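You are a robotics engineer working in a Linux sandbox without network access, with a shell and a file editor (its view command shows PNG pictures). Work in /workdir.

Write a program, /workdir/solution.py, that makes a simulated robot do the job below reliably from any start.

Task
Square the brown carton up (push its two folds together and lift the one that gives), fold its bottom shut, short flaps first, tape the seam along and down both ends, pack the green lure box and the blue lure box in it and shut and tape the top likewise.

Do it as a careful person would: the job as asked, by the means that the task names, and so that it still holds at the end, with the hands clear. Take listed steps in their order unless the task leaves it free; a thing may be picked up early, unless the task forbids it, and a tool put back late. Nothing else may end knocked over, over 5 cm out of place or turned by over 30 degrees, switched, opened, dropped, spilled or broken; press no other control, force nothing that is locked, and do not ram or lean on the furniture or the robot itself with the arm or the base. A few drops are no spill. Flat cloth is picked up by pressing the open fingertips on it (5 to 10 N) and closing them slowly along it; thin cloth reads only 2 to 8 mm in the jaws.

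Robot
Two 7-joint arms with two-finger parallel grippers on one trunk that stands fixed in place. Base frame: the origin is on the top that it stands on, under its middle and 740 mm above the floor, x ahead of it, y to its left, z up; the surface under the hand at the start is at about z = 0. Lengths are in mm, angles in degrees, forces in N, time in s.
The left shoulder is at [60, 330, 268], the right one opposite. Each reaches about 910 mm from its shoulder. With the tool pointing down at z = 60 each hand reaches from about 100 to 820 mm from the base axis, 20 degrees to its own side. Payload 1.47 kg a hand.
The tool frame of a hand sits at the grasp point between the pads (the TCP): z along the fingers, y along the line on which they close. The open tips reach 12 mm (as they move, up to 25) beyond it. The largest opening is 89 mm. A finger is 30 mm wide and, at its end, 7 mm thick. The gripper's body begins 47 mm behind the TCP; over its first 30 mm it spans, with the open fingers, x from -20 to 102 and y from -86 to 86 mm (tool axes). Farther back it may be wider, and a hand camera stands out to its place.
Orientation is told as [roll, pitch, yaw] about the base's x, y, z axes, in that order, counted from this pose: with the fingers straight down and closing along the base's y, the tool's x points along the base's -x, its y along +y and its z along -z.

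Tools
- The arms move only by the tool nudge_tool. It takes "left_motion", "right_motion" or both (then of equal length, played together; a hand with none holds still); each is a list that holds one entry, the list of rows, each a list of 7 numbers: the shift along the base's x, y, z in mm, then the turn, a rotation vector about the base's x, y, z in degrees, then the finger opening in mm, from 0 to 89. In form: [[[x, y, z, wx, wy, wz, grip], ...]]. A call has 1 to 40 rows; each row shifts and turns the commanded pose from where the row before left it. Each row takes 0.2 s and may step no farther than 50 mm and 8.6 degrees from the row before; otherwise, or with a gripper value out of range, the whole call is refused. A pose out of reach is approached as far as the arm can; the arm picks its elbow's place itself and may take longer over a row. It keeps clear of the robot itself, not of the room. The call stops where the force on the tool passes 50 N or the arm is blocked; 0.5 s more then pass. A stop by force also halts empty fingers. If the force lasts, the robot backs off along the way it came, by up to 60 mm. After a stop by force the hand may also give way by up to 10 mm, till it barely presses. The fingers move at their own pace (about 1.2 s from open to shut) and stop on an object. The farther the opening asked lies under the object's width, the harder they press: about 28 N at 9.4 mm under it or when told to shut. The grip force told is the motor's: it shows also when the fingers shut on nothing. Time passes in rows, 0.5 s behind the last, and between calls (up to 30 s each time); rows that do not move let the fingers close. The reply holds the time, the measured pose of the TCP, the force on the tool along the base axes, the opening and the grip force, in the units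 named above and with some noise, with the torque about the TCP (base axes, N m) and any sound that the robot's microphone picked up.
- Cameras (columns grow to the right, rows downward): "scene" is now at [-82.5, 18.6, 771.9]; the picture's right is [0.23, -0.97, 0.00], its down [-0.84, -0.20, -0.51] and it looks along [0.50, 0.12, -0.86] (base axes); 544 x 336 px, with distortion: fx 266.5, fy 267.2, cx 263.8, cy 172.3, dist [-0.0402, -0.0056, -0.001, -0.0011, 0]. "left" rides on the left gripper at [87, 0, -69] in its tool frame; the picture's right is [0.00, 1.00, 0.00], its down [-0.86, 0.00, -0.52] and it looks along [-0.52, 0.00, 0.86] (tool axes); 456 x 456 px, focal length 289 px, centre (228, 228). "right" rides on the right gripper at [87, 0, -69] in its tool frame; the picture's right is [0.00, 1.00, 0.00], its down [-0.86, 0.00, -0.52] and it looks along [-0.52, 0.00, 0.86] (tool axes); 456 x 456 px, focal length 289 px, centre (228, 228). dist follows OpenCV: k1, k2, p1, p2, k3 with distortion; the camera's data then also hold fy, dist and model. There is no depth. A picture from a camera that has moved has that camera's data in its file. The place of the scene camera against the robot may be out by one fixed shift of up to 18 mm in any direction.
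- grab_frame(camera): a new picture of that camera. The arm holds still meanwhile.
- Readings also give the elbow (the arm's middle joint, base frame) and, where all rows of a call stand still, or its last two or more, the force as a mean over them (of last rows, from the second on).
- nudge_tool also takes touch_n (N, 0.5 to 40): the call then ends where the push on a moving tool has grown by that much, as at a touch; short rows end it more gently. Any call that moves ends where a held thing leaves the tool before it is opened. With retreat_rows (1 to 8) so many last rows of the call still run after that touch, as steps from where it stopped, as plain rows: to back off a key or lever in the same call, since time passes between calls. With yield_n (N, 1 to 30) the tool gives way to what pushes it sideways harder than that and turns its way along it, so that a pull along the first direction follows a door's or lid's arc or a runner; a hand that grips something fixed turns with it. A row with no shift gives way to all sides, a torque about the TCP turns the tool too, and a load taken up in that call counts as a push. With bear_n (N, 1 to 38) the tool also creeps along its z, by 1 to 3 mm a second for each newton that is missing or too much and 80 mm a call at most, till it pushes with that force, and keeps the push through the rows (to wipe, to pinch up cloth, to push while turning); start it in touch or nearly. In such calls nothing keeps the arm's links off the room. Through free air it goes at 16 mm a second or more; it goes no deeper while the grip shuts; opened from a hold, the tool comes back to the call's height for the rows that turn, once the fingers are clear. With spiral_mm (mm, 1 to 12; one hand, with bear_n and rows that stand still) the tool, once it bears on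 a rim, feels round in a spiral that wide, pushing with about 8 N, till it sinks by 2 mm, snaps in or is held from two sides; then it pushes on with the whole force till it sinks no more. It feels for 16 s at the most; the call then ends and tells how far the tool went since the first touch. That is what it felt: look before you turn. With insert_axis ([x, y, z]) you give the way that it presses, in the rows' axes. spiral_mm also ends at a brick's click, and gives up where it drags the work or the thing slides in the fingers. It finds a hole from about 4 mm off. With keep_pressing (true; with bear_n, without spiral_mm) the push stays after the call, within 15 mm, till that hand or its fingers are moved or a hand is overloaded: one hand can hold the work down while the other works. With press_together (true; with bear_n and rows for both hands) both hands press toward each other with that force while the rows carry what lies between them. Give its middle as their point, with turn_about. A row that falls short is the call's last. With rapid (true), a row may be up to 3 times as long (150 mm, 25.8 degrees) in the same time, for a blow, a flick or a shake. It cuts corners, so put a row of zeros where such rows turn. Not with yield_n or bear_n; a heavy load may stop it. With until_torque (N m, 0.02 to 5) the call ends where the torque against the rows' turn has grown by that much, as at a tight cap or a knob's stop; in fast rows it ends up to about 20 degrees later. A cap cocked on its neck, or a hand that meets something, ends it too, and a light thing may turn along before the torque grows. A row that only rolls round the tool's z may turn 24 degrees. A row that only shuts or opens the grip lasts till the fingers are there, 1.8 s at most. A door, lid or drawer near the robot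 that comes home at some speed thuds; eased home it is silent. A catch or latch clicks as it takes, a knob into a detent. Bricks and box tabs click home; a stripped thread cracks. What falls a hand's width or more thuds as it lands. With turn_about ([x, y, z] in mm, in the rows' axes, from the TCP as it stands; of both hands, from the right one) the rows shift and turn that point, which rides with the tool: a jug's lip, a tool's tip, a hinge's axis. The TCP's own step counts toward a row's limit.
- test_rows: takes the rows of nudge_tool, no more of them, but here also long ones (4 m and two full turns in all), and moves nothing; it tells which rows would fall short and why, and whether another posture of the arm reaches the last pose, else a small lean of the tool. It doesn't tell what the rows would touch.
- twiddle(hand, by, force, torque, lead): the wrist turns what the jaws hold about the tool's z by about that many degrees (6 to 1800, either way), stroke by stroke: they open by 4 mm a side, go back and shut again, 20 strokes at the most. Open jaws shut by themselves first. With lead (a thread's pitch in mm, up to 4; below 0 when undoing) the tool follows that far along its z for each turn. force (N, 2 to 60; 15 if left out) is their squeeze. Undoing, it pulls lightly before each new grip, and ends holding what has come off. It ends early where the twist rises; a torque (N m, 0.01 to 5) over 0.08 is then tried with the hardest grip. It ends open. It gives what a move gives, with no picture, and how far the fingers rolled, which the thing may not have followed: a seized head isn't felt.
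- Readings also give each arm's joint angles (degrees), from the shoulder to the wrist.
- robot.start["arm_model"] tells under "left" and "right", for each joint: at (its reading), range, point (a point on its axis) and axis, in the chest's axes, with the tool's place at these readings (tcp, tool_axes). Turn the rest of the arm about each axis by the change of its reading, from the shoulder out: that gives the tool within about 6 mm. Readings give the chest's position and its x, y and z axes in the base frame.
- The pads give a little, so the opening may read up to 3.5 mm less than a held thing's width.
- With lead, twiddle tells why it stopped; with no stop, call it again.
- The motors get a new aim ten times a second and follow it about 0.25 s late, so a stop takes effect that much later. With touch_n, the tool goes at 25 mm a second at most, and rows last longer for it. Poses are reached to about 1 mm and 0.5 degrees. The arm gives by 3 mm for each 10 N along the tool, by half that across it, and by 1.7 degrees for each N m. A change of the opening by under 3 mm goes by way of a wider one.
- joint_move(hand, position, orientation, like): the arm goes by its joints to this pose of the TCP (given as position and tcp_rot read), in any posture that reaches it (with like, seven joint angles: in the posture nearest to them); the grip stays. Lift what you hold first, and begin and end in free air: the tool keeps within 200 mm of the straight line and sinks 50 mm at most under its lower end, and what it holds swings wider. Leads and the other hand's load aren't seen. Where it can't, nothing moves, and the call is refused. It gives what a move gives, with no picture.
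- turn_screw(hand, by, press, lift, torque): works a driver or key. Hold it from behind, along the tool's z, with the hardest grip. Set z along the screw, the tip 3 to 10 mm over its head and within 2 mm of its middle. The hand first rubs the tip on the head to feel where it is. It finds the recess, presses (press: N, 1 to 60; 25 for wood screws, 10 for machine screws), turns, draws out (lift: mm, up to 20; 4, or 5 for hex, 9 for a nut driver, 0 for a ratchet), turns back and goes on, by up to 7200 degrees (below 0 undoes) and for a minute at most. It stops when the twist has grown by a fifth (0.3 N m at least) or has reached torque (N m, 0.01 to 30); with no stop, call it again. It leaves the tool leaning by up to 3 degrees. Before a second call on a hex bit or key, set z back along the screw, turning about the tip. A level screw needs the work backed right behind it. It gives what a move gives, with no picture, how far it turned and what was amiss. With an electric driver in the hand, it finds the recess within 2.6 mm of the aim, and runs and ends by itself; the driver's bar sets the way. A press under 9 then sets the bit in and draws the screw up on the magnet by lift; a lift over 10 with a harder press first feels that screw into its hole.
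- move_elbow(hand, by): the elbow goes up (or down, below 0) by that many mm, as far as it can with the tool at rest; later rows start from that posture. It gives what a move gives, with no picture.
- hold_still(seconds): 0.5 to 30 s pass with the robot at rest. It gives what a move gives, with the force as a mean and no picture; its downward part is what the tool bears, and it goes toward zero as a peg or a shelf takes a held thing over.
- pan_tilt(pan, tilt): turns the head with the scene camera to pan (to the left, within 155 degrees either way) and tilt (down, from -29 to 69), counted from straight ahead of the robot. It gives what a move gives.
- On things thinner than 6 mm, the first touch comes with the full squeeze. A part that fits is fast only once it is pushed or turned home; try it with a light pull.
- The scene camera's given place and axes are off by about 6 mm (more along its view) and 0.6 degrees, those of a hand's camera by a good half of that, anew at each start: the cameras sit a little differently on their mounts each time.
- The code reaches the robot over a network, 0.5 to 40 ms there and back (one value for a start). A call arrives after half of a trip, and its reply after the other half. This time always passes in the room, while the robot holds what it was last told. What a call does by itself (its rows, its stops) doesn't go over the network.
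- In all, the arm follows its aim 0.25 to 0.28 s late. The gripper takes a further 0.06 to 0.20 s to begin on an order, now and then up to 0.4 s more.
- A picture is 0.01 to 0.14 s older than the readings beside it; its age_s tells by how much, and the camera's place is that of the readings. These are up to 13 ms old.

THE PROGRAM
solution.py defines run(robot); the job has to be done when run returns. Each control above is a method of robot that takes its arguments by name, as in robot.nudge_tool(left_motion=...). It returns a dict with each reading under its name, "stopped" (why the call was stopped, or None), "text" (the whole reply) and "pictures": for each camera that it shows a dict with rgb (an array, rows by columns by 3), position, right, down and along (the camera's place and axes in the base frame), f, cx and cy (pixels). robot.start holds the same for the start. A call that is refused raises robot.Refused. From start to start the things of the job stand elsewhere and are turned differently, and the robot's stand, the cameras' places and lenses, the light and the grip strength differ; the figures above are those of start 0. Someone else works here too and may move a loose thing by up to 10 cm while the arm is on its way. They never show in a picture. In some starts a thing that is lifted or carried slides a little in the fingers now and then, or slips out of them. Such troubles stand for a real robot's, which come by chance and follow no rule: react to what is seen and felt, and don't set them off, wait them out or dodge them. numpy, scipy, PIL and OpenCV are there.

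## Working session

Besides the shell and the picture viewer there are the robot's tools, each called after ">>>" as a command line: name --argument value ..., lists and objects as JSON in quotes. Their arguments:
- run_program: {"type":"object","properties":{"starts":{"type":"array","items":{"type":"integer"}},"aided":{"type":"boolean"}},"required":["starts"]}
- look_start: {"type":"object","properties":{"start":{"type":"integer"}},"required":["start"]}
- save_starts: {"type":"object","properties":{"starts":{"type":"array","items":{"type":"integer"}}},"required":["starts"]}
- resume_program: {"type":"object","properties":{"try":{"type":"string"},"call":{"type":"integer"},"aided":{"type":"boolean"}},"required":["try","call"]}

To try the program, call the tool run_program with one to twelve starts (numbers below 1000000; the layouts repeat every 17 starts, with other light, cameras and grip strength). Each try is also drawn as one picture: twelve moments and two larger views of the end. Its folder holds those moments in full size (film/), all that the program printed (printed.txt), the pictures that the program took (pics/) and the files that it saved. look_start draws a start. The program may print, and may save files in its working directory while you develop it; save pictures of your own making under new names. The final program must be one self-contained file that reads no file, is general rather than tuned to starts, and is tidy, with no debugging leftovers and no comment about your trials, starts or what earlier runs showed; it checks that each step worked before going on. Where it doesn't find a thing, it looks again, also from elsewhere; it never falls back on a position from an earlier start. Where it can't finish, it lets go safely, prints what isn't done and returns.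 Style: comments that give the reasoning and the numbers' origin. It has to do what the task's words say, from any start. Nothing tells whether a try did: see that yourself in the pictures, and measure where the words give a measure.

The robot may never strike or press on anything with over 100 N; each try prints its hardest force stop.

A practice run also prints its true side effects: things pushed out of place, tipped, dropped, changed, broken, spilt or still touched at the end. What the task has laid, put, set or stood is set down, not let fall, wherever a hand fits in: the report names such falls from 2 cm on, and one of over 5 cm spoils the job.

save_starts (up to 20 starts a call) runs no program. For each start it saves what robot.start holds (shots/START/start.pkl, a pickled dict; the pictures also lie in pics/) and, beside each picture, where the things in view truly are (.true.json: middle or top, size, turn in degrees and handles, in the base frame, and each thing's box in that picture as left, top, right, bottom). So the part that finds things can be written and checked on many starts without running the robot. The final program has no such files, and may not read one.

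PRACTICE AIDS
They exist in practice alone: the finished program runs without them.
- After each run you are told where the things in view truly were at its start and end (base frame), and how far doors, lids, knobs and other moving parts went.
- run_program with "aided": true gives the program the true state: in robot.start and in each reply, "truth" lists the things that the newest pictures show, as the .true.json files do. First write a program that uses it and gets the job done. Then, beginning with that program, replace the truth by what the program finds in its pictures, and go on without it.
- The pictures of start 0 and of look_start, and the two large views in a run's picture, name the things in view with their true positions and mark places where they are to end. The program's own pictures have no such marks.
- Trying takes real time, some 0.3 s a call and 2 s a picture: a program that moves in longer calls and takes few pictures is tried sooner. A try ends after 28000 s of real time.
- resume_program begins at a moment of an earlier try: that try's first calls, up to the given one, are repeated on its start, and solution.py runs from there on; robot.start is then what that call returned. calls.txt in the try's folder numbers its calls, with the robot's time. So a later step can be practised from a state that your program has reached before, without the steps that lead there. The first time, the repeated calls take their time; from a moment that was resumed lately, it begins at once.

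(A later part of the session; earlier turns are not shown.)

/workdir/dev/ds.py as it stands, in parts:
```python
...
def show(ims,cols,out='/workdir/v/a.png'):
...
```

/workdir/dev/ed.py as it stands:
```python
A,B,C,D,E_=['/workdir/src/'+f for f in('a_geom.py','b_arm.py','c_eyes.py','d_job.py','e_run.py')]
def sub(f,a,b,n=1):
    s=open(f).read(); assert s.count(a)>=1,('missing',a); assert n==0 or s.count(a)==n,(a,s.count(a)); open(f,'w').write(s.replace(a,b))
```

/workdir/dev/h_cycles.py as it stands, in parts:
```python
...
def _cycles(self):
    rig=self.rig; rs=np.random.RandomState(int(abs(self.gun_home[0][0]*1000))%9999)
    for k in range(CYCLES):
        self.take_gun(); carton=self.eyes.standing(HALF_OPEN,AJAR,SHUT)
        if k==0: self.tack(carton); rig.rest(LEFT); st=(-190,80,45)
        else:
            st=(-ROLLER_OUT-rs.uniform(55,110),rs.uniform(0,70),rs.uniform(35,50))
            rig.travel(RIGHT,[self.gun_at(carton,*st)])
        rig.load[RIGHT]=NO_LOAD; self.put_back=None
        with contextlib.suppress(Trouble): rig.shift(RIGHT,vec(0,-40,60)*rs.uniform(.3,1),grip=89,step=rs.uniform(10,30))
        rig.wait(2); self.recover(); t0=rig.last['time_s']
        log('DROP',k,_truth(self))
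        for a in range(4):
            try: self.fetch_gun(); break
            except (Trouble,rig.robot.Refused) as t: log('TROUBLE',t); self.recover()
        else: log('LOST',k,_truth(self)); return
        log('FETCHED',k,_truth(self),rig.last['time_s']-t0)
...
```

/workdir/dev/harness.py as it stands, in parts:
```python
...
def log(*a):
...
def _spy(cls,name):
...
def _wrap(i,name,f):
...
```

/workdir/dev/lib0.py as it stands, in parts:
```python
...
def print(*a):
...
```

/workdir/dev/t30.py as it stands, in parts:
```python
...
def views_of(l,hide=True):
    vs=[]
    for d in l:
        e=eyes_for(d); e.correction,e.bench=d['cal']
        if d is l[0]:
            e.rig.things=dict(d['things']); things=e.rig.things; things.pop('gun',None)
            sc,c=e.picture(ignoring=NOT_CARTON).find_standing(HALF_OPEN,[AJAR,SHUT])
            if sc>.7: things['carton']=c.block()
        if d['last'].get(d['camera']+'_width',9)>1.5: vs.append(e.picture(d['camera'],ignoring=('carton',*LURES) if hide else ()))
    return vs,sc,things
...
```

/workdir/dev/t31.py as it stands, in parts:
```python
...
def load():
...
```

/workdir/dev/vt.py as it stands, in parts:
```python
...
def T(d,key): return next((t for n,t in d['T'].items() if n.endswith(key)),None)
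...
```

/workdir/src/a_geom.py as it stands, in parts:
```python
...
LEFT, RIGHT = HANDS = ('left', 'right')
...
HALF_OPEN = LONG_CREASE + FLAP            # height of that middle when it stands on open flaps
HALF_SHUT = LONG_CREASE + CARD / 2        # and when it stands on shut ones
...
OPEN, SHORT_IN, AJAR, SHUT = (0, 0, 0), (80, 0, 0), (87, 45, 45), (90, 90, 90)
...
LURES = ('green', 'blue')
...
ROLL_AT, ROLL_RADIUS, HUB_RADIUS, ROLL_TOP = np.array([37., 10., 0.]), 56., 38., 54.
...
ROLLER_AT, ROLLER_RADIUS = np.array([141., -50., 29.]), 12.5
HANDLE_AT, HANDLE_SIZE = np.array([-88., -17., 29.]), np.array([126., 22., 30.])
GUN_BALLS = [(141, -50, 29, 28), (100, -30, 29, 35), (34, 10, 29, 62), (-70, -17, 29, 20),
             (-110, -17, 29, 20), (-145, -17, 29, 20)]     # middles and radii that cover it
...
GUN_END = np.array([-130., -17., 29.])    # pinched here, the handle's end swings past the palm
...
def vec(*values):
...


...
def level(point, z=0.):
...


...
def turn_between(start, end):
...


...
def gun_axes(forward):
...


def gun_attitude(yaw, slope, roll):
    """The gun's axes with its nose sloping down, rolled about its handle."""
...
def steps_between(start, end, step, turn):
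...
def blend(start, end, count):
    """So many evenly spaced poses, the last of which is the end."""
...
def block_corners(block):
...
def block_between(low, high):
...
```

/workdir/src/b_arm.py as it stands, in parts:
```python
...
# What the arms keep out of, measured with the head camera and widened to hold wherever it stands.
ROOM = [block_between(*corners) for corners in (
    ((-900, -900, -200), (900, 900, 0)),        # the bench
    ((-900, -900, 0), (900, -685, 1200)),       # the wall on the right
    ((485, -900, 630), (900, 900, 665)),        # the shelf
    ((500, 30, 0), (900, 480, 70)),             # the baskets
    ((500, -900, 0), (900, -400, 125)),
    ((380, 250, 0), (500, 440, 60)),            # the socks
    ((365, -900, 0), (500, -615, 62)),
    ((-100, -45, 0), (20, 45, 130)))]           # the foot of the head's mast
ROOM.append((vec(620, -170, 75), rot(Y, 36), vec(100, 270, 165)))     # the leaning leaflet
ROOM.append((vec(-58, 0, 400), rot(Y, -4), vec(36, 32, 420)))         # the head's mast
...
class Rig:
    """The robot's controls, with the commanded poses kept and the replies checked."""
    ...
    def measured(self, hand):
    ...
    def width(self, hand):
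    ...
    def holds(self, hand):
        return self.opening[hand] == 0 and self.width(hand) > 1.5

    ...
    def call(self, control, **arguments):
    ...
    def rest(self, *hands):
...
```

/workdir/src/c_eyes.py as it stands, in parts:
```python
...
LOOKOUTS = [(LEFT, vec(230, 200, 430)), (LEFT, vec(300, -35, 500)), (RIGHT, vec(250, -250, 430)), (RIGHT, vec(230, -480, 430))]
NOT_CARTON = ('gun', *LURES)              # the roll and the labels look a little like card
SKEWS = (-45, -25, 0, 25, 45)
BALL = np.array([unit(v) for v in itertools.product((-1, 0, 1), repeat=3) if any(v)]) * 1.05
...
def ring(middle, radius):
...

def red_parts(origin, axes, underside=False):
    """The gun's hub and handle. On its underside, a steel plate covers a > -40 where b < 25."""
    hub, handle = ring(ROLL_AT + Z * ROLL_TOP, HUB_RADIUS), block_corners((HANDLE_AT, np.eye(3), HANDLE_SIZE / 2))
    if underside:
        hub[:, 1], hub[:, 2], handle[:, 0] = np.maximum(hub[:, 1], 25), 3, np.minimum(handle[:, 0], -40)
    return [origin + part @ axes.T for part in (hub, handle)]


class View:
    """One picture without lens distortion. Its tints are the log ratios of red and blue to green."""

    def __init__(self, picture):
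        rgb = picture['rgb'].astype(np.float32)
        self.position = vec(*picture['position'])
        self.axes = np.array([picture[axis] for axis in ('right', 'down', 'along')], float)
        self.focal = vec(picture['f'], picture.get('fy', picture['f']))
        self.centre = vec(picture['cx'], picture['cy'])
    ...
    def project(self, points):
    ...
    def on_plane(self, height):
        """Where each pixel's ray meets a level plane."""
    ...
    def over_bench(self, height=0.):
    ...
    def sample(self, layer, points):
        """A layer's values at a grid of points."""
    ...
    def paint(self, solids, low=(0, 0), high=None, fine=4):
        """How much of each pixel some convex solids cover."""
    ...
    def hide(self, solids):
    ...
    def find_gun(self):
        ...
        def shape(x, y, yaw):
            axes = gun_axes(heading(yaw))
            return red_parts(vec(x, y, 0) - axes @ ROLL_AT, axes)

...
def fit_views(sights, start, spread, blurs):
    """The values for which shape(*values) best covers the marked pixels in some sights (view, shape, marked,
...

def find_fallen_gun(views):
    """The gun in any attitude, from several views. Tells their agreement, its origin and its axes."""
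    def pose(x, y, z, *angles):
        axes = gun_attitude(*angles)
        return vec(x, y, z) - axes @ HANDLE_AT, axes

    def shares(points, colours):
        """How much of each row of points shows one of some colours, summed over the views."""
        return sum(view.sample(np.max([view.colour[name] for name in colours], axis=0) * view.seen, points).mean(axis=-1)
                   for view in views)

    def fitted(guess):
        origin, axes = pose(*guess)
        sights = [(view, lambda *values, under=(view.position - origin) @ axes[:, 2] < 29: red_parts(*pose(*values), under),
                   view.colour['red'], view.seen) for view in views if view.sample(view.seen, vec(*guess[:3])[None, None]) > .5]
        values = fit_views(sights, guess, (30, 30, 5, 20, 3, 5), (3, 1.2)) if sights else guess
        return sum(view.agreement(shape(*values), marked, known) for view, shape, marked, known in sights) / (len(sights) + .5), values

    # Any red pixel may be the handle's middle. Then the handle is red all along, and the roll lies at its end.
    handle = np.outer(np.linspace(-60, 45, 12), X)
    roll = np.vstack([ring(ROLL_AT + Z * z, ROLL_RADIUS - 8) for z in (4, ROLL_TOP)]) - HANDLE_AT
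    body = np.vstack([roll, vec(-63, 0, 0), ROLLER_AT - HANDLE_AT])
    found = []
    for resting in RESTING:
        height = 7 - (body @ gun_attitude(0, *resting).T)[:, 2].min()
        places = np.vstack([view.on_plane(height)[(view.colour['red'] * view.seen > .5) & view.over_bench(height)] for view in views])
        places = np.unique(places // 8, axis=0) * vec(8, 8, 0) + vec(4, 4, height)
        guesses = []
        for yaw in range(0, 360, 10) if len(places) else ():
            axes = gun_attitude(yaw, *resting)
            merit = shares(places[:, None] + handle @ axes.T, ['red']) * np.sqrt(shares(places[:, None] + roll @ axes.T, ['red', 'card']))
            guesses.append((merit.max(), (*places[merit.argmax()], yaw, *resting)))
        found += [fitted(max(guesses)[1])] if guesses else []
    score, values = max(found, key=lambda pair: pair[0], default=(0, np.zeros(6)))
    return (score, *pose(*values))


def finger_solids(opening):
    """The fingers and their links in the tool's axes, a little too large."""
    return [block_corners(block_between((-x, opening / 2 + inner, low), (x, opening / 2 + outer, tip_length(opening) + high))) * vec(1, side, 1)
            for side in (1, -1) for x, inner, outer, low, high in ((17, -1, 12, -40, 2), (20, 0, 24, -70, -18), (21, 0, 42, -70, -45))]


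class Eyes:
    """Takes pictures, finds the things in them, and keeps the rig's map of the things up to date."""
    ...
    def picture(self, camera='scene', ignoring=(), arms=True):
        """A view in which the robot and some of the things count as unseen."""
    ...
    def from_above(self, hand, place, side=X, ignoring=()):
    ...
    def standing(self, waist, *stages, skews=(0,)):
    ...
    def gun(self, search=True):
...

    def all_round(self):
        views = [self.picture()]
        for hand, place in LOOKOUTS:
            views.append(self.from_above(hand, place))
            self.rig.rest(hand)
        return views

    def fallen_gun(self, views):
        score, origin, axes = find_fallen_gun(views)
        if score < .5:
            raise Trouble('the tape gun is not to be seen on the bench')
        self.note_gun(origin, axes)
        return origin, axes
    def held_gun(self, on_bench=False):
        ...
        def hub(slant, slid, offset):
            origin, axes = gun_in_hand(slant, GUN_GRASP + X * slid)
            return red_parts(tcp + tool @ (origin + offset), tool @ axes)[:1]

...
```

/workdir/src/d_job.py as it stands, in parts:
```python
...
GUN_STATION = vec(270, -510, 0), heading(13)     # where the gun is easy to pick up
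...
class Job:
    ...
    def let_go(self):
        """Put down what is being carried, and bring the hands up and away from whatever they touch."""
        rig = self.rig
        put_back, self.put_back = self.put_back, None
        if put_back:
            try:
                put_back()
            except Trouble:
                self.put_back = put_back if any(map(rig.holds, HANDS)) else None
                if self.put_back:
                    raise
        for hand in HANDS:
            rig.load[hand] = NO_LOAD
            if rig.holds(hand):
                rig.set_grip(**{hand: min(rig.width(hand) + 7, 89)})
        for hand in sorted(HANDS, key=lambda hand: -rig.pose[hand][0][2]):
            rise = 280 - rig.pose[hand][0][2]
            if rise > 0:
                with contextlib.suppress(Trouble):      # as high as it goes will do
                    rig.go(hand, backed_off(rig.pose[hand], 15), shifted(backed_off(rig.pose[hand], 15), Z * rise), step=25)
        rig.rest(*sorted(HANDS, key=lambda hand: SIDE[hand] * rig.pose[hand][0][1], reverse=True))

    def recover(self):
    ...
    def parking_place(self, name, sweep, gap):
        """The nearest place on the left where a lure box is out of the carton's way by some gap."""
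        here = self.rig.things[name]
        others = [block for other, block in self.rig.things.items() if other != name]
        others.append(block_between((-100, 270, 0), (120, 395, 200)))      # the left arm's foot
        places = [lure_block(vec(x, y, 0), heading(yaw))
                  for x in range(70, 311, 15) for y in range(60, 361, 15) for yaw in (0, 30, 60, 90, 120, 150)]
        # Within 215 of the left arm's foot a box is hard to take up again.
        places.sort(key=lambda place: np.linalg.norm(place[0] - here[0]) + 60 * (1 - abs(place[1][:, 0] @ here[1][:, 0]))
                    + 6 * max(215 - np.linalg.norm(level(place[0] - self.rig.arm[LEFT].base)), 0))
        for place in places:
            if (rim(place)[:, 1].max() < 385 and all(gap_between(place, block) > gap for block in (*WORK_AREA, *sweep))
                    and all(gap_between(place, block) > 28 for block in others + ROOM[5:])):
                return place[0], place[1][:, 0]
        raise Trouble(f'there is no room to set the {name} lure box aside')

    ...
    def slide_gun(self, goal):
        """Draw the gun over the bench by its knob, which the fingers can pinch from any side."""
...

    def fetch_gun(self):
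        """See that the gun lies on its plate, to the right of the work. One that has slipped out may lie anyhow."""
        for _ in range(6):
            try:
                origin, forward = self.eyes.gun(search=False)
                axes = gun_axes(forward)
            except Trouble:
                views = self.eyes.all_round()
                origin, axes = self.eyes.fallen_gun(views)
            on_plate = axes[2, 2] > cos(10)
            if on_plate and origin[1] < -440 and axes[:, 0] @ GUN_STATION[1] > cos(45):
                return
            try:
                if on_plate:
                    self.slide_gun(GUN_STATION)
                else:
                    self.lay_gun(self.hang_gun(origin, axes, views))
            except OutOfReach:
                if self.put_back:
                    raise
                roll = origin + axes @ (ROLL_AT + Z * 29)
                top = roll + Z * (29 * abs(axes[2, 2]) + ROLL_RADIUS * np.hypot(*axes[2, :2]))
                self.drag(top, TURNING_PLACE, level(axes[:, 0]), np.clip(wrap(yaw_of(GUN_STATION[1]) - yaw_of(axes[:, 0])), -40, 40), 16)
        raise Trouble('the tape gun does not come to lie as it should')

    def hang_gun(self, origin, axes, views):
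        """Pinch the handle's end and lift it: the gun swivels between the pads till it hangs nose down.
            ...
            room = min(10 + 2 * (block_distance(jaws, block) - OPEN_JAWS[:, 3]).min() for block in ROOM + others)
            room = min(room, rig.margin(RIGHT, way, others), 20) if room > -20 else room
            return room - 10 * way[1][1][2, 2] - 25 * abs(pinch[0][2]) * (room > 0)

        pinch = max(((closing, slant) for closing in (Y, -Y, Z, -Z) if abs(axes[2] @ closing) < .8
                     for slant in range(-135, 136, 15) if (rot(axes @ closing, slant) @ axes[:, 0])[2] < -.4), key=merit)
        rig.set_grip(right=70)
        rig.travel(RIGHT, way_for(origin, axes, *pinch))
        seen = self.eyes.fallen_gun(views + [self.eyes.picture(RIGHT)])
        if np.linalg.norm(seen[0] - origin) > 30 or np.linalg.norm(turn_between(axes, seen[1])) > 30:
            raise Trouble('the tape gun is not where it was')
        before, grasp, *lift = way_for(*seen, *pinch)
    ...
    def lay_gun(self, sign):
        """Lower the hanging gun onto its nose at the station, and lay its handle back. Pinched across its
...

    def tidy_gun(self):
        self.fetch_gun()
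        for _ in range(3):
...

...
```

View /workdir/v/a.png

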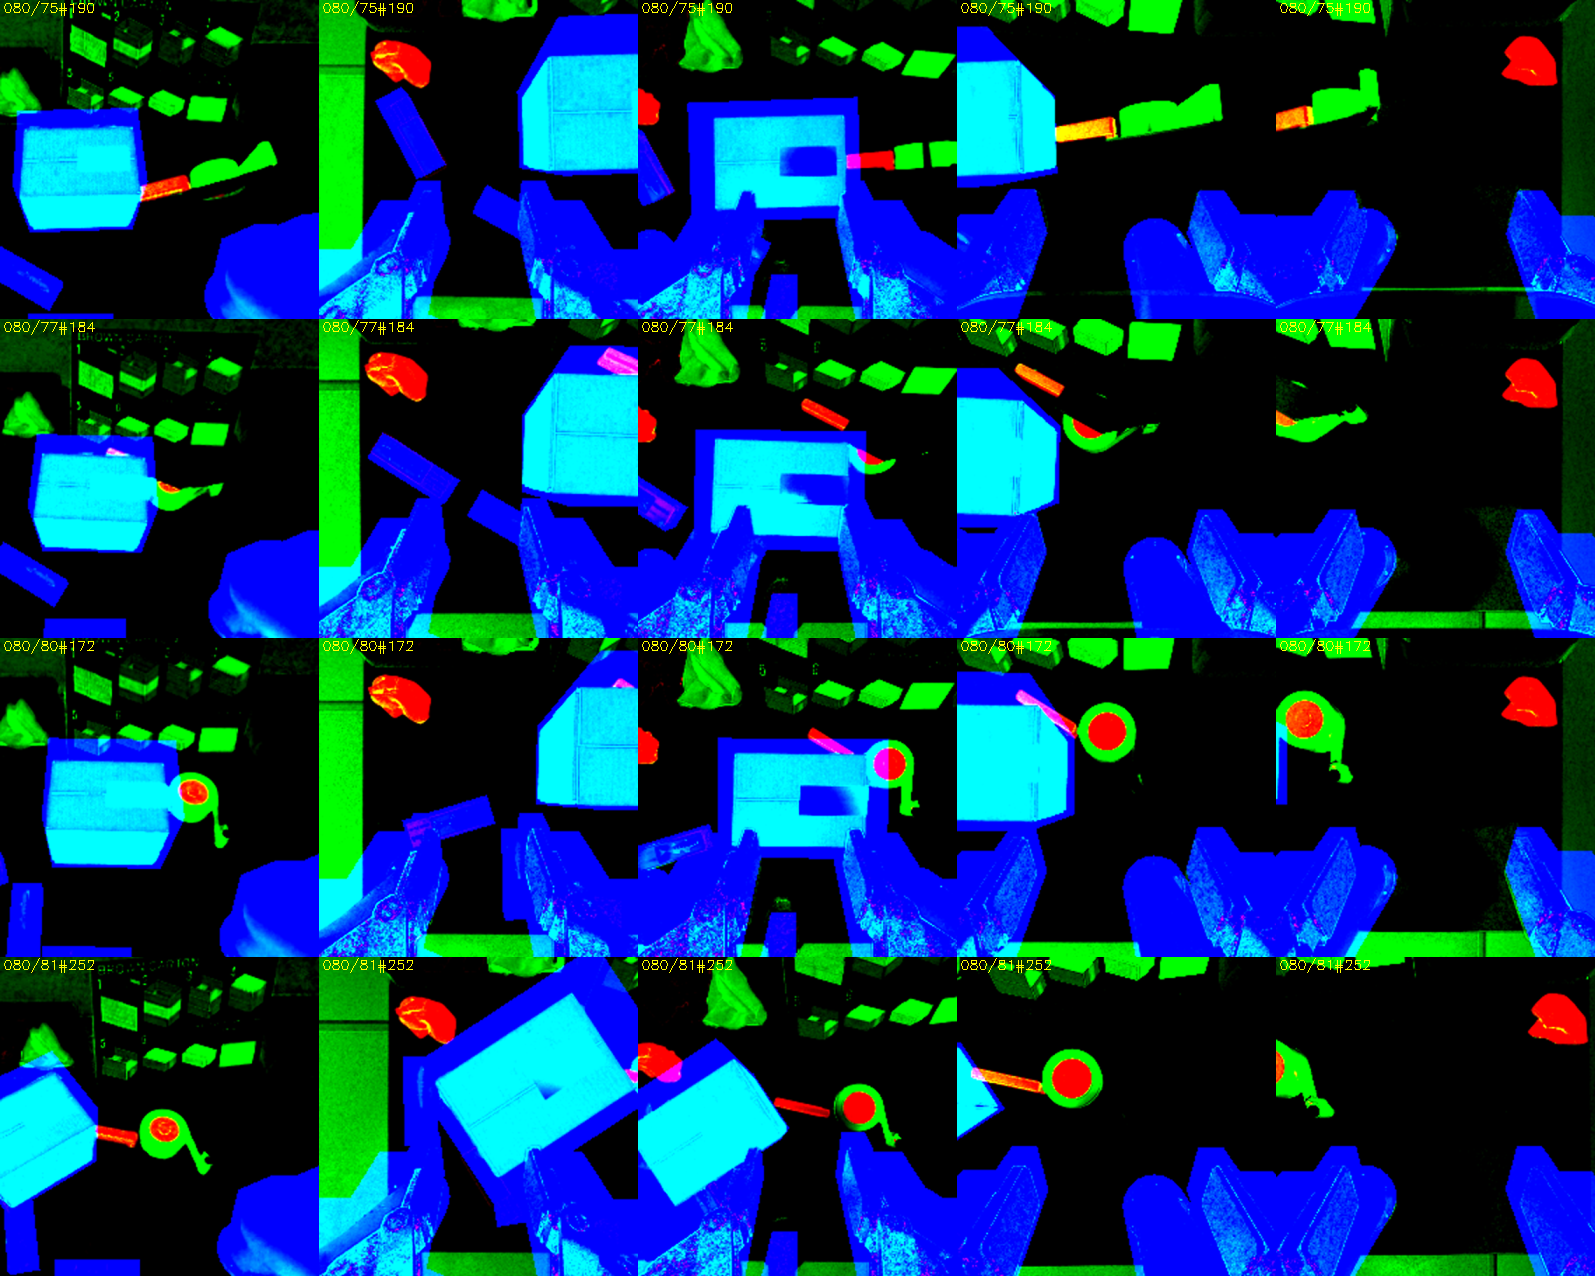

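```bash
cd /workdir/dev; cat > e31.py <<'E'
from ed import *
s=open(C).read()
a=s.index('def red_parts'); b=s.index('class View:')
s=s[:a]+'''def gun_parts(origin, axes):
    """The gun's hub and handle, which are red, then its roll, its roller and the tape between those."""
    def drum(middle, radius):
        return np.vstack([ring(level(middle, z), radius) for z in (4, ROLL_TOP)])

    parts = [ring(ROLL_AT + Z * ROLL_TOP, HUB_RADIUS), block_corners((HANDLE_AT, np.eye(3), HANDLE_SIZE / 2)),
             drum(ROLL_AT, ROLL_RADIUS), drum(ROLLER_AT, ROLLER_RADIUS), np.vstack([drum(end, 1) for end in TAPE_RUN])]
    return [origin + part @ axes.T for part in parts]


'''+s[b:]
a=s.index('def find_fallen_gun'); b=s.index('def finger_solids')
s=s[:a]+'''def find_fallen_gun(views):
    """The gun in any attitude, from several views. Tells their agreement, its origin and its axes."""
    def pose(x, y, z, *angles):
        axes = gun_attitude(*angles)
        return vec(x, y, z) - axes @ HANDLE_AT, axes

    def share(points, layers):
        """How much of each row of points is marked, in the views that see it."""
        marked, seen = (sum(view.sample(layer * view.seen, points).mean(axis=-1) for view, layer in zip(views, each))
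                        for each in (layers, [1] * len(views)))
        return marked / (seen + .5)

    def fitted(guess):
        def shape(*values):
            return gun_parts(*pose(*values))

        def plate(view, values):
            """Seen from below, the steel plate hides most of the gun, and is as grey as the bench."""
            origin, axes = pose(*values)
            return view.paint([origin + GUN_PLATE @ axes.T] if (view.position - origin) @ axes[:, 2] < 0 else [])

        values = fit_views([(view, shape, layer, view.seen * (1 - plate(view, guess))) for view, layer in zip(views, warm)],
                           guess, (30, 30, 5, 20, 3, 5), (3, 1.2))
        overlap, union = 0, 300
        for view, layer in zip(views, warm):
            painted = view.paint(shape(*values))
            near, painted = cv2.dilate(painted, np.ones((15, 15))) * view.seen, painted * (1 - plate(view, values))
            overlap, union = overlap + (np.minimum(painted, layer) * near).sum(), union + (np.maximum(painted, layer) * near).sum()
        return overlap / union, values

    red = [view.colour['red'] for view in views]
    warm = [np.maximum(view.colour['red'], view.colour['card']) * view.over_bench(30) for view in views]
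    # Any red pixel may be the handle's middle. Then the handle is red all along, and the roll lies at its end.
    handle = np.outer(np.linspace(-60, 45, 12), X)
    body = np.vstack(gun_parts(-HANDLE_AT, np.eye(3)))
    roll = np.vstack([ring(ROLL_AT + Z * z, ROLL_RADIUS - 8)[::2] for z in (8, ROLL_TOP - 4)] + [ROLLER_AT] * 6) - HANDLE_AT
    found = []
    for resting in RESTING:
        height = 2 - (body @ gun_attitude(0, *resting).T)[:, 2].min()
        places = np.vstack([view.on_plane(height)[(layer * view.seen > .5) & view.over_bench(height)] for view, layer in zip(views, red)])
        places = np.unique(places // 8, axis=0) * vec(8, 8, 0) + vec(4, 4, height)
        guesses = []
        for yaw in range(0, 360, 10) if len(places) else ():
            axes = gun_attitude(yaw, *resting)
            merit = share(places[:, None] + handle @ axes.T, red) * share(places[:, None] + roll @ axes.T, warm)
            guesses.append((merit.max(), (*places[merit.argmax()], yaw, *resting)))
        found += [fitted(max(guesses)[1])] if guesses else []
    score, values = max(found, key=lambda pair: pair[0], default=(0, np.zeros(6)))
    return (score, *pose(*values))


'''+s[b:]
s=s.replace("return red_parts(vec(x, y, 0) - axes @ ROLL_AT, axes)","return gun_parts(vec(x, y, 0) - axes @ ROLL_AT, axes)[:2]").replace("red_parts(tcp","gun_parts(tcp")
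open(C,'w').write(s)
sub(A,"GUN_BALLS = [","""TAPE_RUN = np.array([[84., 40., 0.], [132., -42., 0.]])       # from the roll to the roller
GUN_PLATE = np.array([[-40., -35., 0.], [-40., 25., 0.], [70., 25., 0.], [150., -35., 0.], [150., -62., 0.], [100., -62., 0.]])
GUN_BALLS = [""")
E
PYTHONPATH=. python3 e31.py; sed -i 's/\[AJAR,SHUT\]/[SHUT,AJAR]/; s/        if d\[.last.\].get(d\[.camera.\]+._width.,9)>1.5: vs.append(\(.*\))$/        if d["last"].get(d["camera"]+"_width",9)>1.5: vs.append(\1); vs[-1].hide([block_corners(b) for b in ROOM[5:7]])/' t30.py; python3 t30.py >/dev/null
cat > t32.py <<'E'
from t31 import *
ims=[]
for id_,vs,tp,things,rgbs in load():
    if id_ not in sys.argv[1:]: continue
    o,A=tp
    for k in (2,3,4):
        v=vs[k]; im=big(np.clip(rgbs[k]*1.3,0,255).astype(np.uint8),2)
        for s in gun_parts(o,A)+[o+GUN_PLATE@A.T]: cv2.polylines(im,[cv2.convexHull(((v.project(s)*4-.5)*16).astype(np.int32))],True,(0,255,0),1,cv2.LINE_AA,4)
        c=np.clip(v.project(o)*4,260,912-260).astype(int); ims.append(tag(im[c[1]-260:c[1]+260,c[0]-260:c[0]+260],id_))
show(ims,3)
E
python3 t32.py 075/54#248 080/82#266 077/74#244
```

```text
(no output)
```

View /workdir/v/a.png

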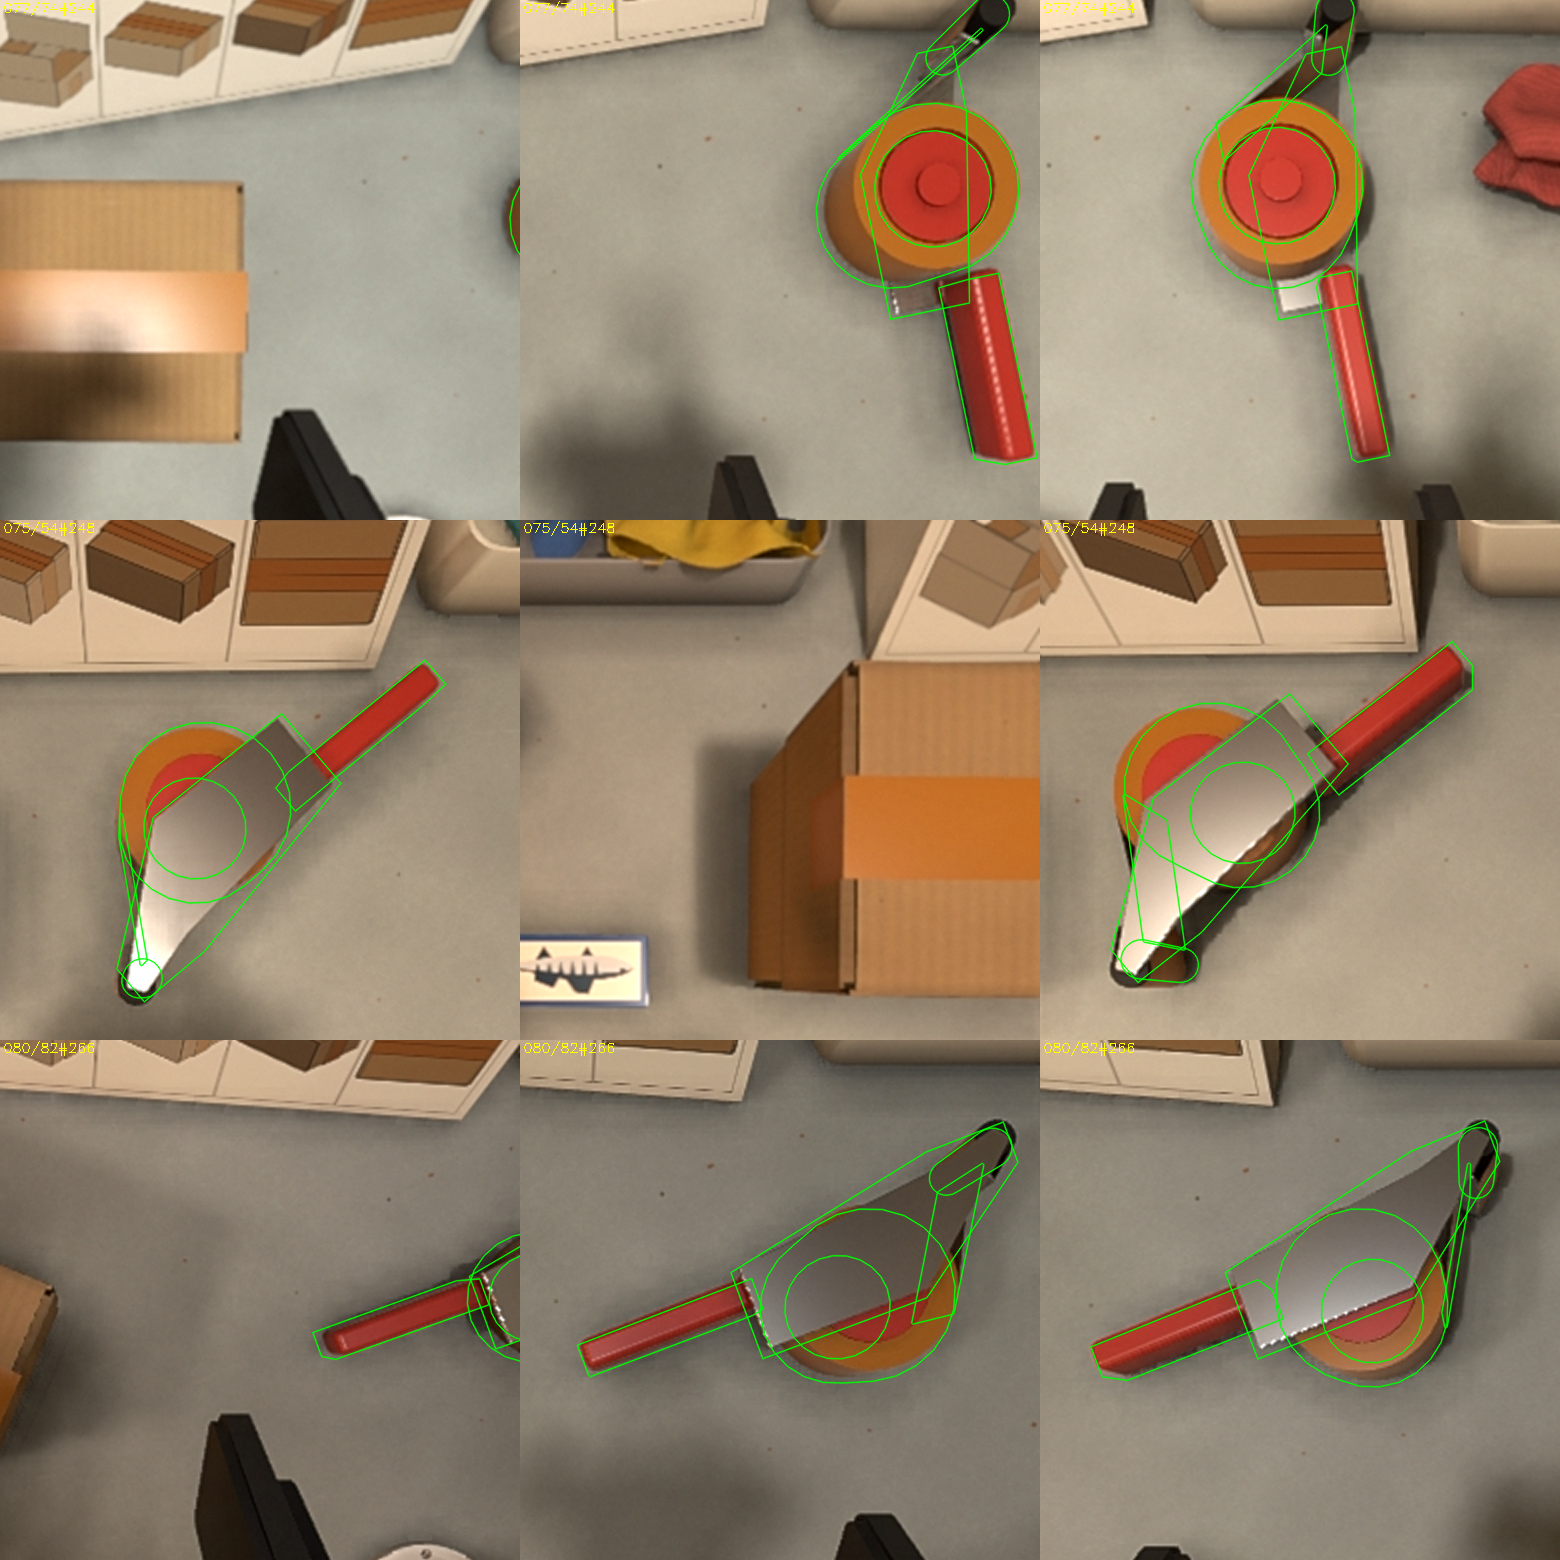

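```bash
cd /workdir/dev; PYTHONPATH=. python3 - <<'E'
from ed import *
sub(A,"[[-40., -35., 0.], [-40., 25., 0.], [70., 25., 0.], [150., -35., 0.], [150., -62., 0.], [100., -62., 0.]]","[[-38., -30., 0.], [-38., 24., 0.], [70., 24., 0.], [150., -42., 0.], [143., -60., 0.]]")
E
cat > t33.py <<'E'
from t31 import *
for id_,vs,tp,things,rgbs in load():
    if sys.argv[1:] and id_ not in sys.argv[1:]: continue
    t0=time.time(); s,o,A=find_fallen_gun(vs); t=time.time()-t0; to,tA=tp
    print(id_,f'{t:.1f}s score {s:.2f} end err',o+A@GUN_END-to-tA@GUN_END,'turn',tA.T@turn_between(tA,A),'true',to,tA[2])
E
time python3 t33.py
```

```text
077/63#195 7.8s score 0.43 end err [  -3.3 -255.3  184.1] turn [  38.3 -104.9  -25.4] true [339.6 448.1  54.7] [ 0.1 -0.  -1. ]
077/64#214 10.1s score 0.78 end err [ 1.  -1.1  1.4] turn [1.8 1.7 0.2] true [ 223. -270.    0.] [-0.  0.  1.]
077/65#201 10.5s score 0.79 end err [-1.7 -5.3 -3.8] turn [ 6.  -1.4  1.6] true [ 279.  -218.7   86.9] [-0.7 -0.7  0. ]
077/66#202 13.4s score 0.76 end err [-3.6 -0.5  2.1] turn [ 2.  -1.4  1. ] true [ 307.4 -223.6   87. ] [-0.7 -0.7  0. ]
077/67#236 13.0s score 0.84 end err [ 0.3 -5.5 -1.7] turn [ 2.9 -1.3  1.5] true [ 298.  -224.    87.1] [-0.7 -0.7 -0. ]
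077/68#212 10.3s score 0.84 end err [ 0.8 -0.9  2.7] turn [-2.8 -0.5 -0.3] true [ 306.  -280.4   87. ] [-0.7 -0.7 -0. ]
077/69#194 13.2s score 0.86 end err [ 0.3 -3.1 -3.7] turn [-0.6  0.8 -0.2] true [ 245.7 -249.9   62. ] [-0.6 -0.5  0.7]
077/70#247 12.0s score 0.74 end err [-1.9 -2.7 -5.2] turn [-2.2  0.  -0.1] true [ 174. -315.    0.] [-0. -0.  1.]
077/71#222 11.5s score 0.71 end err [ 4.4  2.8 -5.2] turn [ 4.   1.1 -0.9] true [ 397.8 -284.    55.9] [ 0.1 -0.  -1. ]
077/72#212 13.0s score 0.78 end err [-0.4 -4.6 -1.2] turn [-2.2 -0.3 -1.7] true [ 184.2 -418.2   48.9] [ 0.4 -0.9  0. ]
077/73#183 12.8s score 0.56 end err [  4.6  -5.7 -24.1] turn [ 6.7  8.8 -0.4] true [ 415.2 -255.4   55.9] [ 0.1 -0.  -1. ]
077/74#244 12.6s score 0.80 end err [ 4.1 -1.9 -3.5] turn [ 0.1  1.  -1.4] true [ 347. -495.    0.] [-0. -0.  1.]
075/54#248 12.1s score 0.69 end err [-0.7  1.7  2.9] turn [-1.9  0.4 -0.5] true [ 368.7 -331.2   55.9] [ 0.1 -0.  -1. ]
075/60#229 11.9s score 0.69 end err [ 4.9 -2.5  6.2] turn [-7.8 -2.2 -0.8] true [ 380.8 -271.9   55.9] [ 0.1 -0.  -1. ]
080/75#190 12.0s score 0.78 end err [-2.2  0.4  3.1] turn [ 2.6 -1.2  1.5] true [ 284.1 -273.8   49.1] [ 0.4 -0.9 -0. ]
080/75#213 10.3s score 0.78 end err [-2.9  1.1  4.5] turn [ 2.7 -1.4  2. ] true [ 287.1 -273.5   49.1] [ 0.4 -0.9 -0. ]
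080/77#184 10.0s score 0.70 end err [5.9 3.2 1.5] turn [ 4.  -3.3  0.1] true [ 385.5 -172.    55.9] [ 0.1 -0.  -1. ]
080/79#189 10.6s score 0.78 end err [ 0.6 -0.3 -4.1] turn [ 7.4 -0.1 -0.4] true [ 365.5 -214.8   49.1] [ 0.4 -0.9 -0. ]
080/79#209 13.8s score 0.80 end err [-2.2 -1.9  1.2] turn [ 3.1 -0.  -1. ] true [ 334.6 -131.6   49.1] [ 0.4 -0.9 -0. ]
080/80#172 10.5s score 0.81 end err [-0.8  2.3 -9.3] turn [ 5.9 -1.4  0.5] true [ 388. -199.    0.] [-0. -0.  1.]
080/81#252 10.9s score 0.78 end err [-3.8  3.3  8. ] turn [3.3 2.4 0.3] true [ 323. -130.    0.] [ 0. -0.  1.]
080/82#245 8.3s score 0.71 end err [5.4 0.  2.3] turn [ 5.1 -0.9  0.5] true [ 405.1 -142.    55.9] [ 0.1 -0.  -1. ]
080/82#266 13.8s score 0.72 end err [ 2.4 -2.8  5.6] turn [ 2.9 -2.5 -1. ] true [ 326.8 -394.3   55.9] [ 0.1 -0.  -1. ]
080/82#294 13.8s score 0.45 end err [ 9.5 -1.6 -4.2] turn [25.  -1.2 -5.2] true [  26.8 -565.    55.9] [ 0.1 -0.  -1. ]
real	4m39.084s
user	4m35.093s
sys	0m4.584s
```

```bash
cd /workdir/dev; cat > e32.py <<'E'
from ed import *
sub(C,"guess, (30, 30, 5, 20, 3, 5), (3, 1.2))","guess, (30, 30, 2, 20, .7, 1.5), (3, 1.2))")
sub(B,"""    ((380, 250, 0), (500, 440, 60)),            # the socks
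    ((365, -900, 0), (500, -615, 62)),
    ((-100, -45, 0), (20, 45, 130)))]           # the foot of the head's mast
""","""    ((-100, -45, 0), (20, 45, 130)))]           # the foot of the head's mast
""")
sub(B,"ROOM = [block_between(*corners) for corners in (\n","SOCKS = [block_between((380, 250, 0), (500, 440, 60)), block_between((365, -900, 0), (500, -615, 62))]\nROOM = SOCKS + [block_between(*corners) for corners in (\n")
sub(D,"for block in others + ROOM[5:])","for block in others + SOCKS + ROOM[-3:])")
sub(C,"""    def all_round(self):
        views = [self.picture()]
        for hand, place in LOOKOUTS:
            views.append(self.from_above(hand, place))
            self.rig.rest(hand)
        return views

    def fallen_gun(self, views):
        score""","""    def all_round(self):
        \"\"\"Views of the whole bench in which only the gun is left to be seen.\"\"\"
        views = [self.picture(ignoring=NOT_GUN)]
        for hand, place in LOOKOUTS:
            views.append(self.from_above(hand, place, X, NOT_GUN))
            self.rig.rest(hand)
        return views

    def fallen_gun(self, views):
        for view in views:      # the socks are as red as the gun
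            view.hide(map(block_corners, SOCKS))
        score""")
sub(C,"SKEWS = (","NOT_GUN = ('carton', *LURES)\nSKEWS = (")
sub(D,"self.eyes.fallen_gun(views + [self.eyes.picture(RIGHT)])","self.eyes.fallen_gun(views + [self.eyes.picture(RIGHT, NOT_GUN)])")
sub(B,"return self.opening[hand] == 0 and self.width(hand) > 1.5","return self.opening[hand] == 0 and self.width(hand) > 1.5 and self.last[hand + '_grip_force'] > 8")
E
grep -n "ROOM\[" ../src/*.py; PYTHONPATH=. python3 e32.py; sed -n 1,22p ../src/b_arm.py; grep -ho " g[0-9]* " ../runs/075_*/log.txt | sort | uniq -c | sort -k2 -V | tr '\n' ' '
```

```text
../src/d_job.py:190:                    and all(gap_between(place, block) > 28 for block in others + ROOM[5:])):

# ---------------------------------------------------------------------------------------------
# Arms and room
# ---------------------------------------------------------------------------------------------

# What the arms keep out of, measured with the head camera and widened to hold wherever it stands.
SOCKS = [block_between((380, 250, 0), (500, 440, 60)), block_between((365, -900, 0), (500, -615, 62))]
ROOM = SOCKS + [block_between(*corners) for corners in (
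    ((-900, -900, -200), (900, 900, 0)),        # the bench
    ((-900, -900, 0), (900, -685, 1200)),       # the wall on the right
    ((485, -900, 630), (900, 900, 665)),        # the shelf
    ((500, 30, 0), (900, 480, 70)),             # the baskets
    ((500, -900, 0), (900, -400, 125)),
    ((-100, -45, 0), (20, 45, 130)))]           # the foot of the head's mast
ROOM.append((vec(620, -170, 75), rot(Y, 36), vec(100, 270, 165)))     # the leaning leaflet
ROOM.append((vec(-58, 0, 400), rot(Y, -4), vec(36, 32, 420)))         # the head's mast

# Balls (link, share of its length, sideways offset, radius) that cover the upper arm and the forearm's two parts.
# The robot's own guard keeps 20 mm farther off the shoulder than its housing reaches.
ARM_BALLS = np.array([[0, 0, -20, 70], [0, 0, 62, 74], [0, .4, 55, 62], [0, .5, 0, 52], [0, .75, 0, 52], [0, 1, 0, 52],
                      [1, 0, -76, 52], [1, .7, -58, 50], [1, 0, 0, 52], [1, 1, 0, 50],
                      [2, .3, 0, 45], [2, .5, -45, 32], [2, .75, -60, 30], [2, 1, -45, 42], [2, 1, 25, 45]])
      1  g0        2  g13       22  g14        7  g15       67  g16       39  g17       93  g18       28  g19       69  g20      110  g21      439  g22       97  g23       10  g24       48  g25       97  g26      152  g27      455  g28        4  g29  
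```

```bash
cd /workdir/dev; grep -ho " w[0-9.]* g[0-9]* " ../runs/07[0-7]_*/log.txt | awk '{w=substr($1,2)+0; g=substr($2,2)+0; if (w>1.5&&g<14) print w,g}' | sort | uniq -c | head -20
cat > e33.py <<'E'
from ed import *
sub(B,"'_grip_force'] > 8","'_grip_force'] > 5")
sub(D,"""    def fetch_gun(self):
""","""    def fetch_gun(self, waist):
""")
sub(D,"""            except Trouble:
                views = self.eyes.all_round()
""","""            except Trouble:
                self.eyes.standing(waist, SHUT, AJAR)       # it may have knocked the carton aside
                views = self.eyes.all_round()
""")
sub(D,"""    def tidy_gun(self):
        self.fetch_gun()""","""    def tidy_gun(self):
        self.fetch_gun(HALF_SHUT)""")
sub(D,"        self.fetch_gun()","        self.fetch_gun(waist)")
E
PYTHONPATH=. python3 e33.py; sed -i 's/self.fetch_gun()/self.fetch_gun(HALF_OPEN)/' h_cycles.py
cat > h_flip.py <<'E'

# practice only: hang the gun, lay it, and log its true pose on the way
def _gt(r):
    t=[t for t in r.get('truth',[]) if 'gun' in t['name']]
    if not t: return None
    t=t[0]; h=vec(*t['handles'][0])-t['centre']
    return f"c{t['centre']} handle{h} yaw{t['yaw']} tilt{t['tilt']}"
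_go=Rig.go; _FILM=[True]
def _go2(self,hand,*poses,**k):
    if _FILM[0] and k.get('step') in(12,15) and hand==RIGHT and len(self.load[RIGHT])==3:
        self.call('pan_tilt',pan=-50,tilt=45)
        pts=[p for a,b in zip([self.pose[hand],*poses],poses) for p in blend(a,b,steps_between(a,b,70,20))]
        for p in pts:
            _go(self,hand,p,**k); M=self.last['right_moment']; r=self.call('grab_frame',camera='scene')
            log('     gun',_gt(r),'M',M,'fingers',self.measured(RIGHT)[1][:,2]*10)
        self.call('pan_tilt',pan=0,tilt=62)
        return False
    return _go(self,hand,*poses,**k)
Rig.go=_go2
def _flip(self):
    rig=self.rig; Eyes.standing=lambda *a,**k:None
    self.slide_gun(GUN_STATION)
    for sign in (1,-1):
        o,f=self.eyes.gun(); views=self.eyes.all_round()
        self.lay_gun(sign*self.hang_gun(o,gun_axes(f),views))
        log('LAID',sign,_gt(rig.call('grab_frame',camera=RIGHT)))
    self.fetch_gun(HALF_OPEN)
    log('FETCHED',_gt(rig.call('grab_frame',camera=RIGHT)))
_s0=Job.steps
Job.steps=lambda self:_s0(self)+[_wrap(6,'flip',lambda:_once(self))]
def _once(self):
    try: _flip(self)
    except Trouble as t: log('CYCLE TROUBLE',t); self.recover()
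for _n in('slide_gun','hang_gun','lay_gun'): _spy(Job,_n)
E
./b 0 0 0 h_flip.py
```

```text
      1 28.8 3
      1 39.2 0
      1 42.9 1
      1 48.8 0
      1 49.1 0
      1 49.5 13
ok
```

>>> run_program --starts '[75,78]' --aided true

```text
start 75: the program ran to its end; ended at 324 s after 241 calls; force stops 0; side effects: none; picture: runs/081_start75/film.png
truly, at the start (base frame, mm): green lure box middle [192.0, 120.0, 16.0], turned 162.0 degrees; brown carton inside top [113.0, -149.0, 79.0], turned -72.0 degrees; blue lure box middle [249.0, 267.0, 16.0], turned 92.0 degrees; carton leaflet middle [595.0, -173.0, 133.0], turned -96.0 degrees; yellow wiping cloth middle [581.0, 176.0, 22.0]; brown carton back top flap middle [272.0, -254.0, 11.0], turned to 0.0 degrees (shut 90.0, open 0.0); red sock middle [437.0, 363.0, 22.0]; brown carton front top flap middle [225.0, -112.0, 2.0], turned to 0.0 degrees (shut 90.0, open 0.0); brown carton left top flap middle [210.0, -80.0, 8.0], turned to 0.0 degrees (shut 90.0, open 0.0); washing basket middle [622.0, 264.0, 25.0], turned -90.0 degrees; blue wiping cloth middle [624.0, 318.0, 21.0]; brown carton back wall middle [195.0, -280.0, 11.0], turned to 178.0 degrees (shut 90.0, open 0.0); brown carton left wall middle [137.0, -104.0, 8.0], turned to 2.0 degrees (shut 90.0, open 0.0); brown carton back bottom flap middle [118.0, -305.0, 11.0], turned to 0.0 degrees (shut 90.0, open 0.0); red tape gun middle [275.0, -505.0, 29.0], turned 17.0 degrees
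truly, at the end (base frame, mm): green lure box middle [192.0, 120.0, 16.0], turned 162.0 degrees; brown carton inside top [113.0, -149.0, 79.0], turned -72.0 degrees; blue lure box middle [249.0, 267.0, 16.0], turned 92.0 degrees; red tape gun middle [275.0, -509.0, 29.0], turned 13.0 degrees; red sock middle [437.0, 363.0, 22.0]; red sock middle [420.0, -670.0, 24.0]; brown carton right top flap middle [280.0, -289.0, 4.0], turned to -0.0 degrees (shut 90.0, open 0.0); brown carton right wall middle [206.0, -313.0, 4.0], turned to 2.0 degrees (shut 90.0, open 0.0); brown carton back top flap middle [272.0, -254.0, 11.0], turned to 0.0 degrees (shut 90.0, open 0.0); brown carton back wall middle [195.0, -280.0, 11.0], turned to 178.0 degrees (shut 90.0, open 0.0); brown carton right bottom flap middle [133.0, -338.0, 4.0], turned to -0.0 degrees (shut 90.0, open 0.0); teal t-shirt middle [626.0, -580.0, 39.0]; brown carton back bottom flap middle [118.0, -305.0, 11.0], turned to 0.0 degrees (shut 90.0, open 0.0); shirt basket middle [622.0, -576.0, 35.0], turned -90.0 degrees
truly, parts that move: brown carton back top flap turns from 90 (shut) to 0 (open) degrees: 0 at the start, 0 to 0 on the way, 0 at the end; brown carton front top flap turns from 90 (shut) to 0 (open) degrees: 0 at the start, 0 to 0 on the way, 0 at the end; brown carton left top flap turns from 90 (shut) to 0 (open) degrees: 0 at the start, 0 to 0 on the way, 0 at the end; brown carton back wall turns from 90 (shut) to 0 (open) degrees: 178 at the start, 178 to 178 on the way, 178 at the end; brown carton left wall turns from 90 (shut) to 0 (open) degrees: 2 at the start, 2 to 2 on the way, 2 at the end; brown carton back bottom flap turns from 90 (shut) to 0 (open) degrees: 0 at the start, 0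 to 0 on the way, 0 at the end; brown carton right top flap turns from 90 (shut) to 0 (open) degrees: -0 at the start, -0 to -0 on the way, -0 at the end; brown carton right wall turns from 90 (shut) to 0 (open) degrees: 2 at the start, 2 to 2 on the way, 2 at the end
The carton is packed and taped.

start 78: the program ran to its end; ended at 109 s after 63 calls; force stops 0; side effects: none; picture: runs/081_start78/film.png
truly, at the start (base frame, mm): green lure box middle [239.0, 184.0, 16.0], turned 12.0 degrees; brown carton inside top [93.0, -15.0, 79.0], turned -86.0 degrees; blue lure box middle [215.0, 334.0, 16.0], turned 152.0 degrees; carton leaflet middle [584.0, -113.0, 133.0], turned -91.0 degrees; teal t-shirt middle [626.0, -530.0, 39.0]; shirt basket middle [622.0, -526.0, 35.0], turned -90.0 degrees; red tape gun middle [187.0, -471.0, 29.0], turned 7.0 degrees; brown carton back top flap middle [221.0, -156.0, 11.0], turned to 0.0 degrees (shut 90.0, open 0.0)
truly, at the end (base frame, mm): green lure box middle [239.0, 184.0, 16.0], turned 12.0 degrees; brown carton inside top [93.0, -15.0, 79.0], turned -86.0 degrees; blue lure box middle [215.0, 334.0, 16.0], turned 152.0 degrees; red tape gun middle [364.0, -401.0, 29.0], turned -63.0 degrees; red sock middle [437.0, 413.0, 22.0]; red sock middle [420.0, -621.0, 22.0]; teal t-shirt middle [626.0, -530.0, 39.0]; shirt basket middle [622.0, -526.0, 35.0], turned -90.0 degrees
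truly, parts that move: brown carton back top flap turns from 90 (shut) to 0 (open) degrees: 0 at the start, 0 to 0 on the way, 0 at the end; brown carton front top flap turns from 90 (shut) to 0 (open) degrees: 0 at the start, 0 to 0 on the way, 0 at the end; brown carton left top flap turns from 90 (shut) to 0 (open) degrees: 0 at the start, 0 to 0 on the way, 0 at the end; brown carton back wall turns from 90 (shut) to 0 (open) degrees: 178 at the start, 178 to 178 on the way, 178 at the end; brown carton left wall turns from 90 (shut) to 0 (open) degrees: 2 at the start, 2 to 2 on the way, 2 at the end; brown carton back bottom flap turns from 90 (shut) to 0 (open) degrees: 0 at the start, 0 to 0 on the way, 0 at the end; brown carton front bottom flap turns from 90 (shut) to 0 (open) degrees: 0 at the start, 0 to 0 on the way, 0 at the end; brown carton left bottom flap turns from 90 (shut) to 0 (open) degrees: 0 at the start, 0 to 0 on the way, 0 at the end
Could not get the hands clear: stopped (right hand): the held thing left the tool; the commanded pose is now the measured one.
The carton is packed and taped.
```

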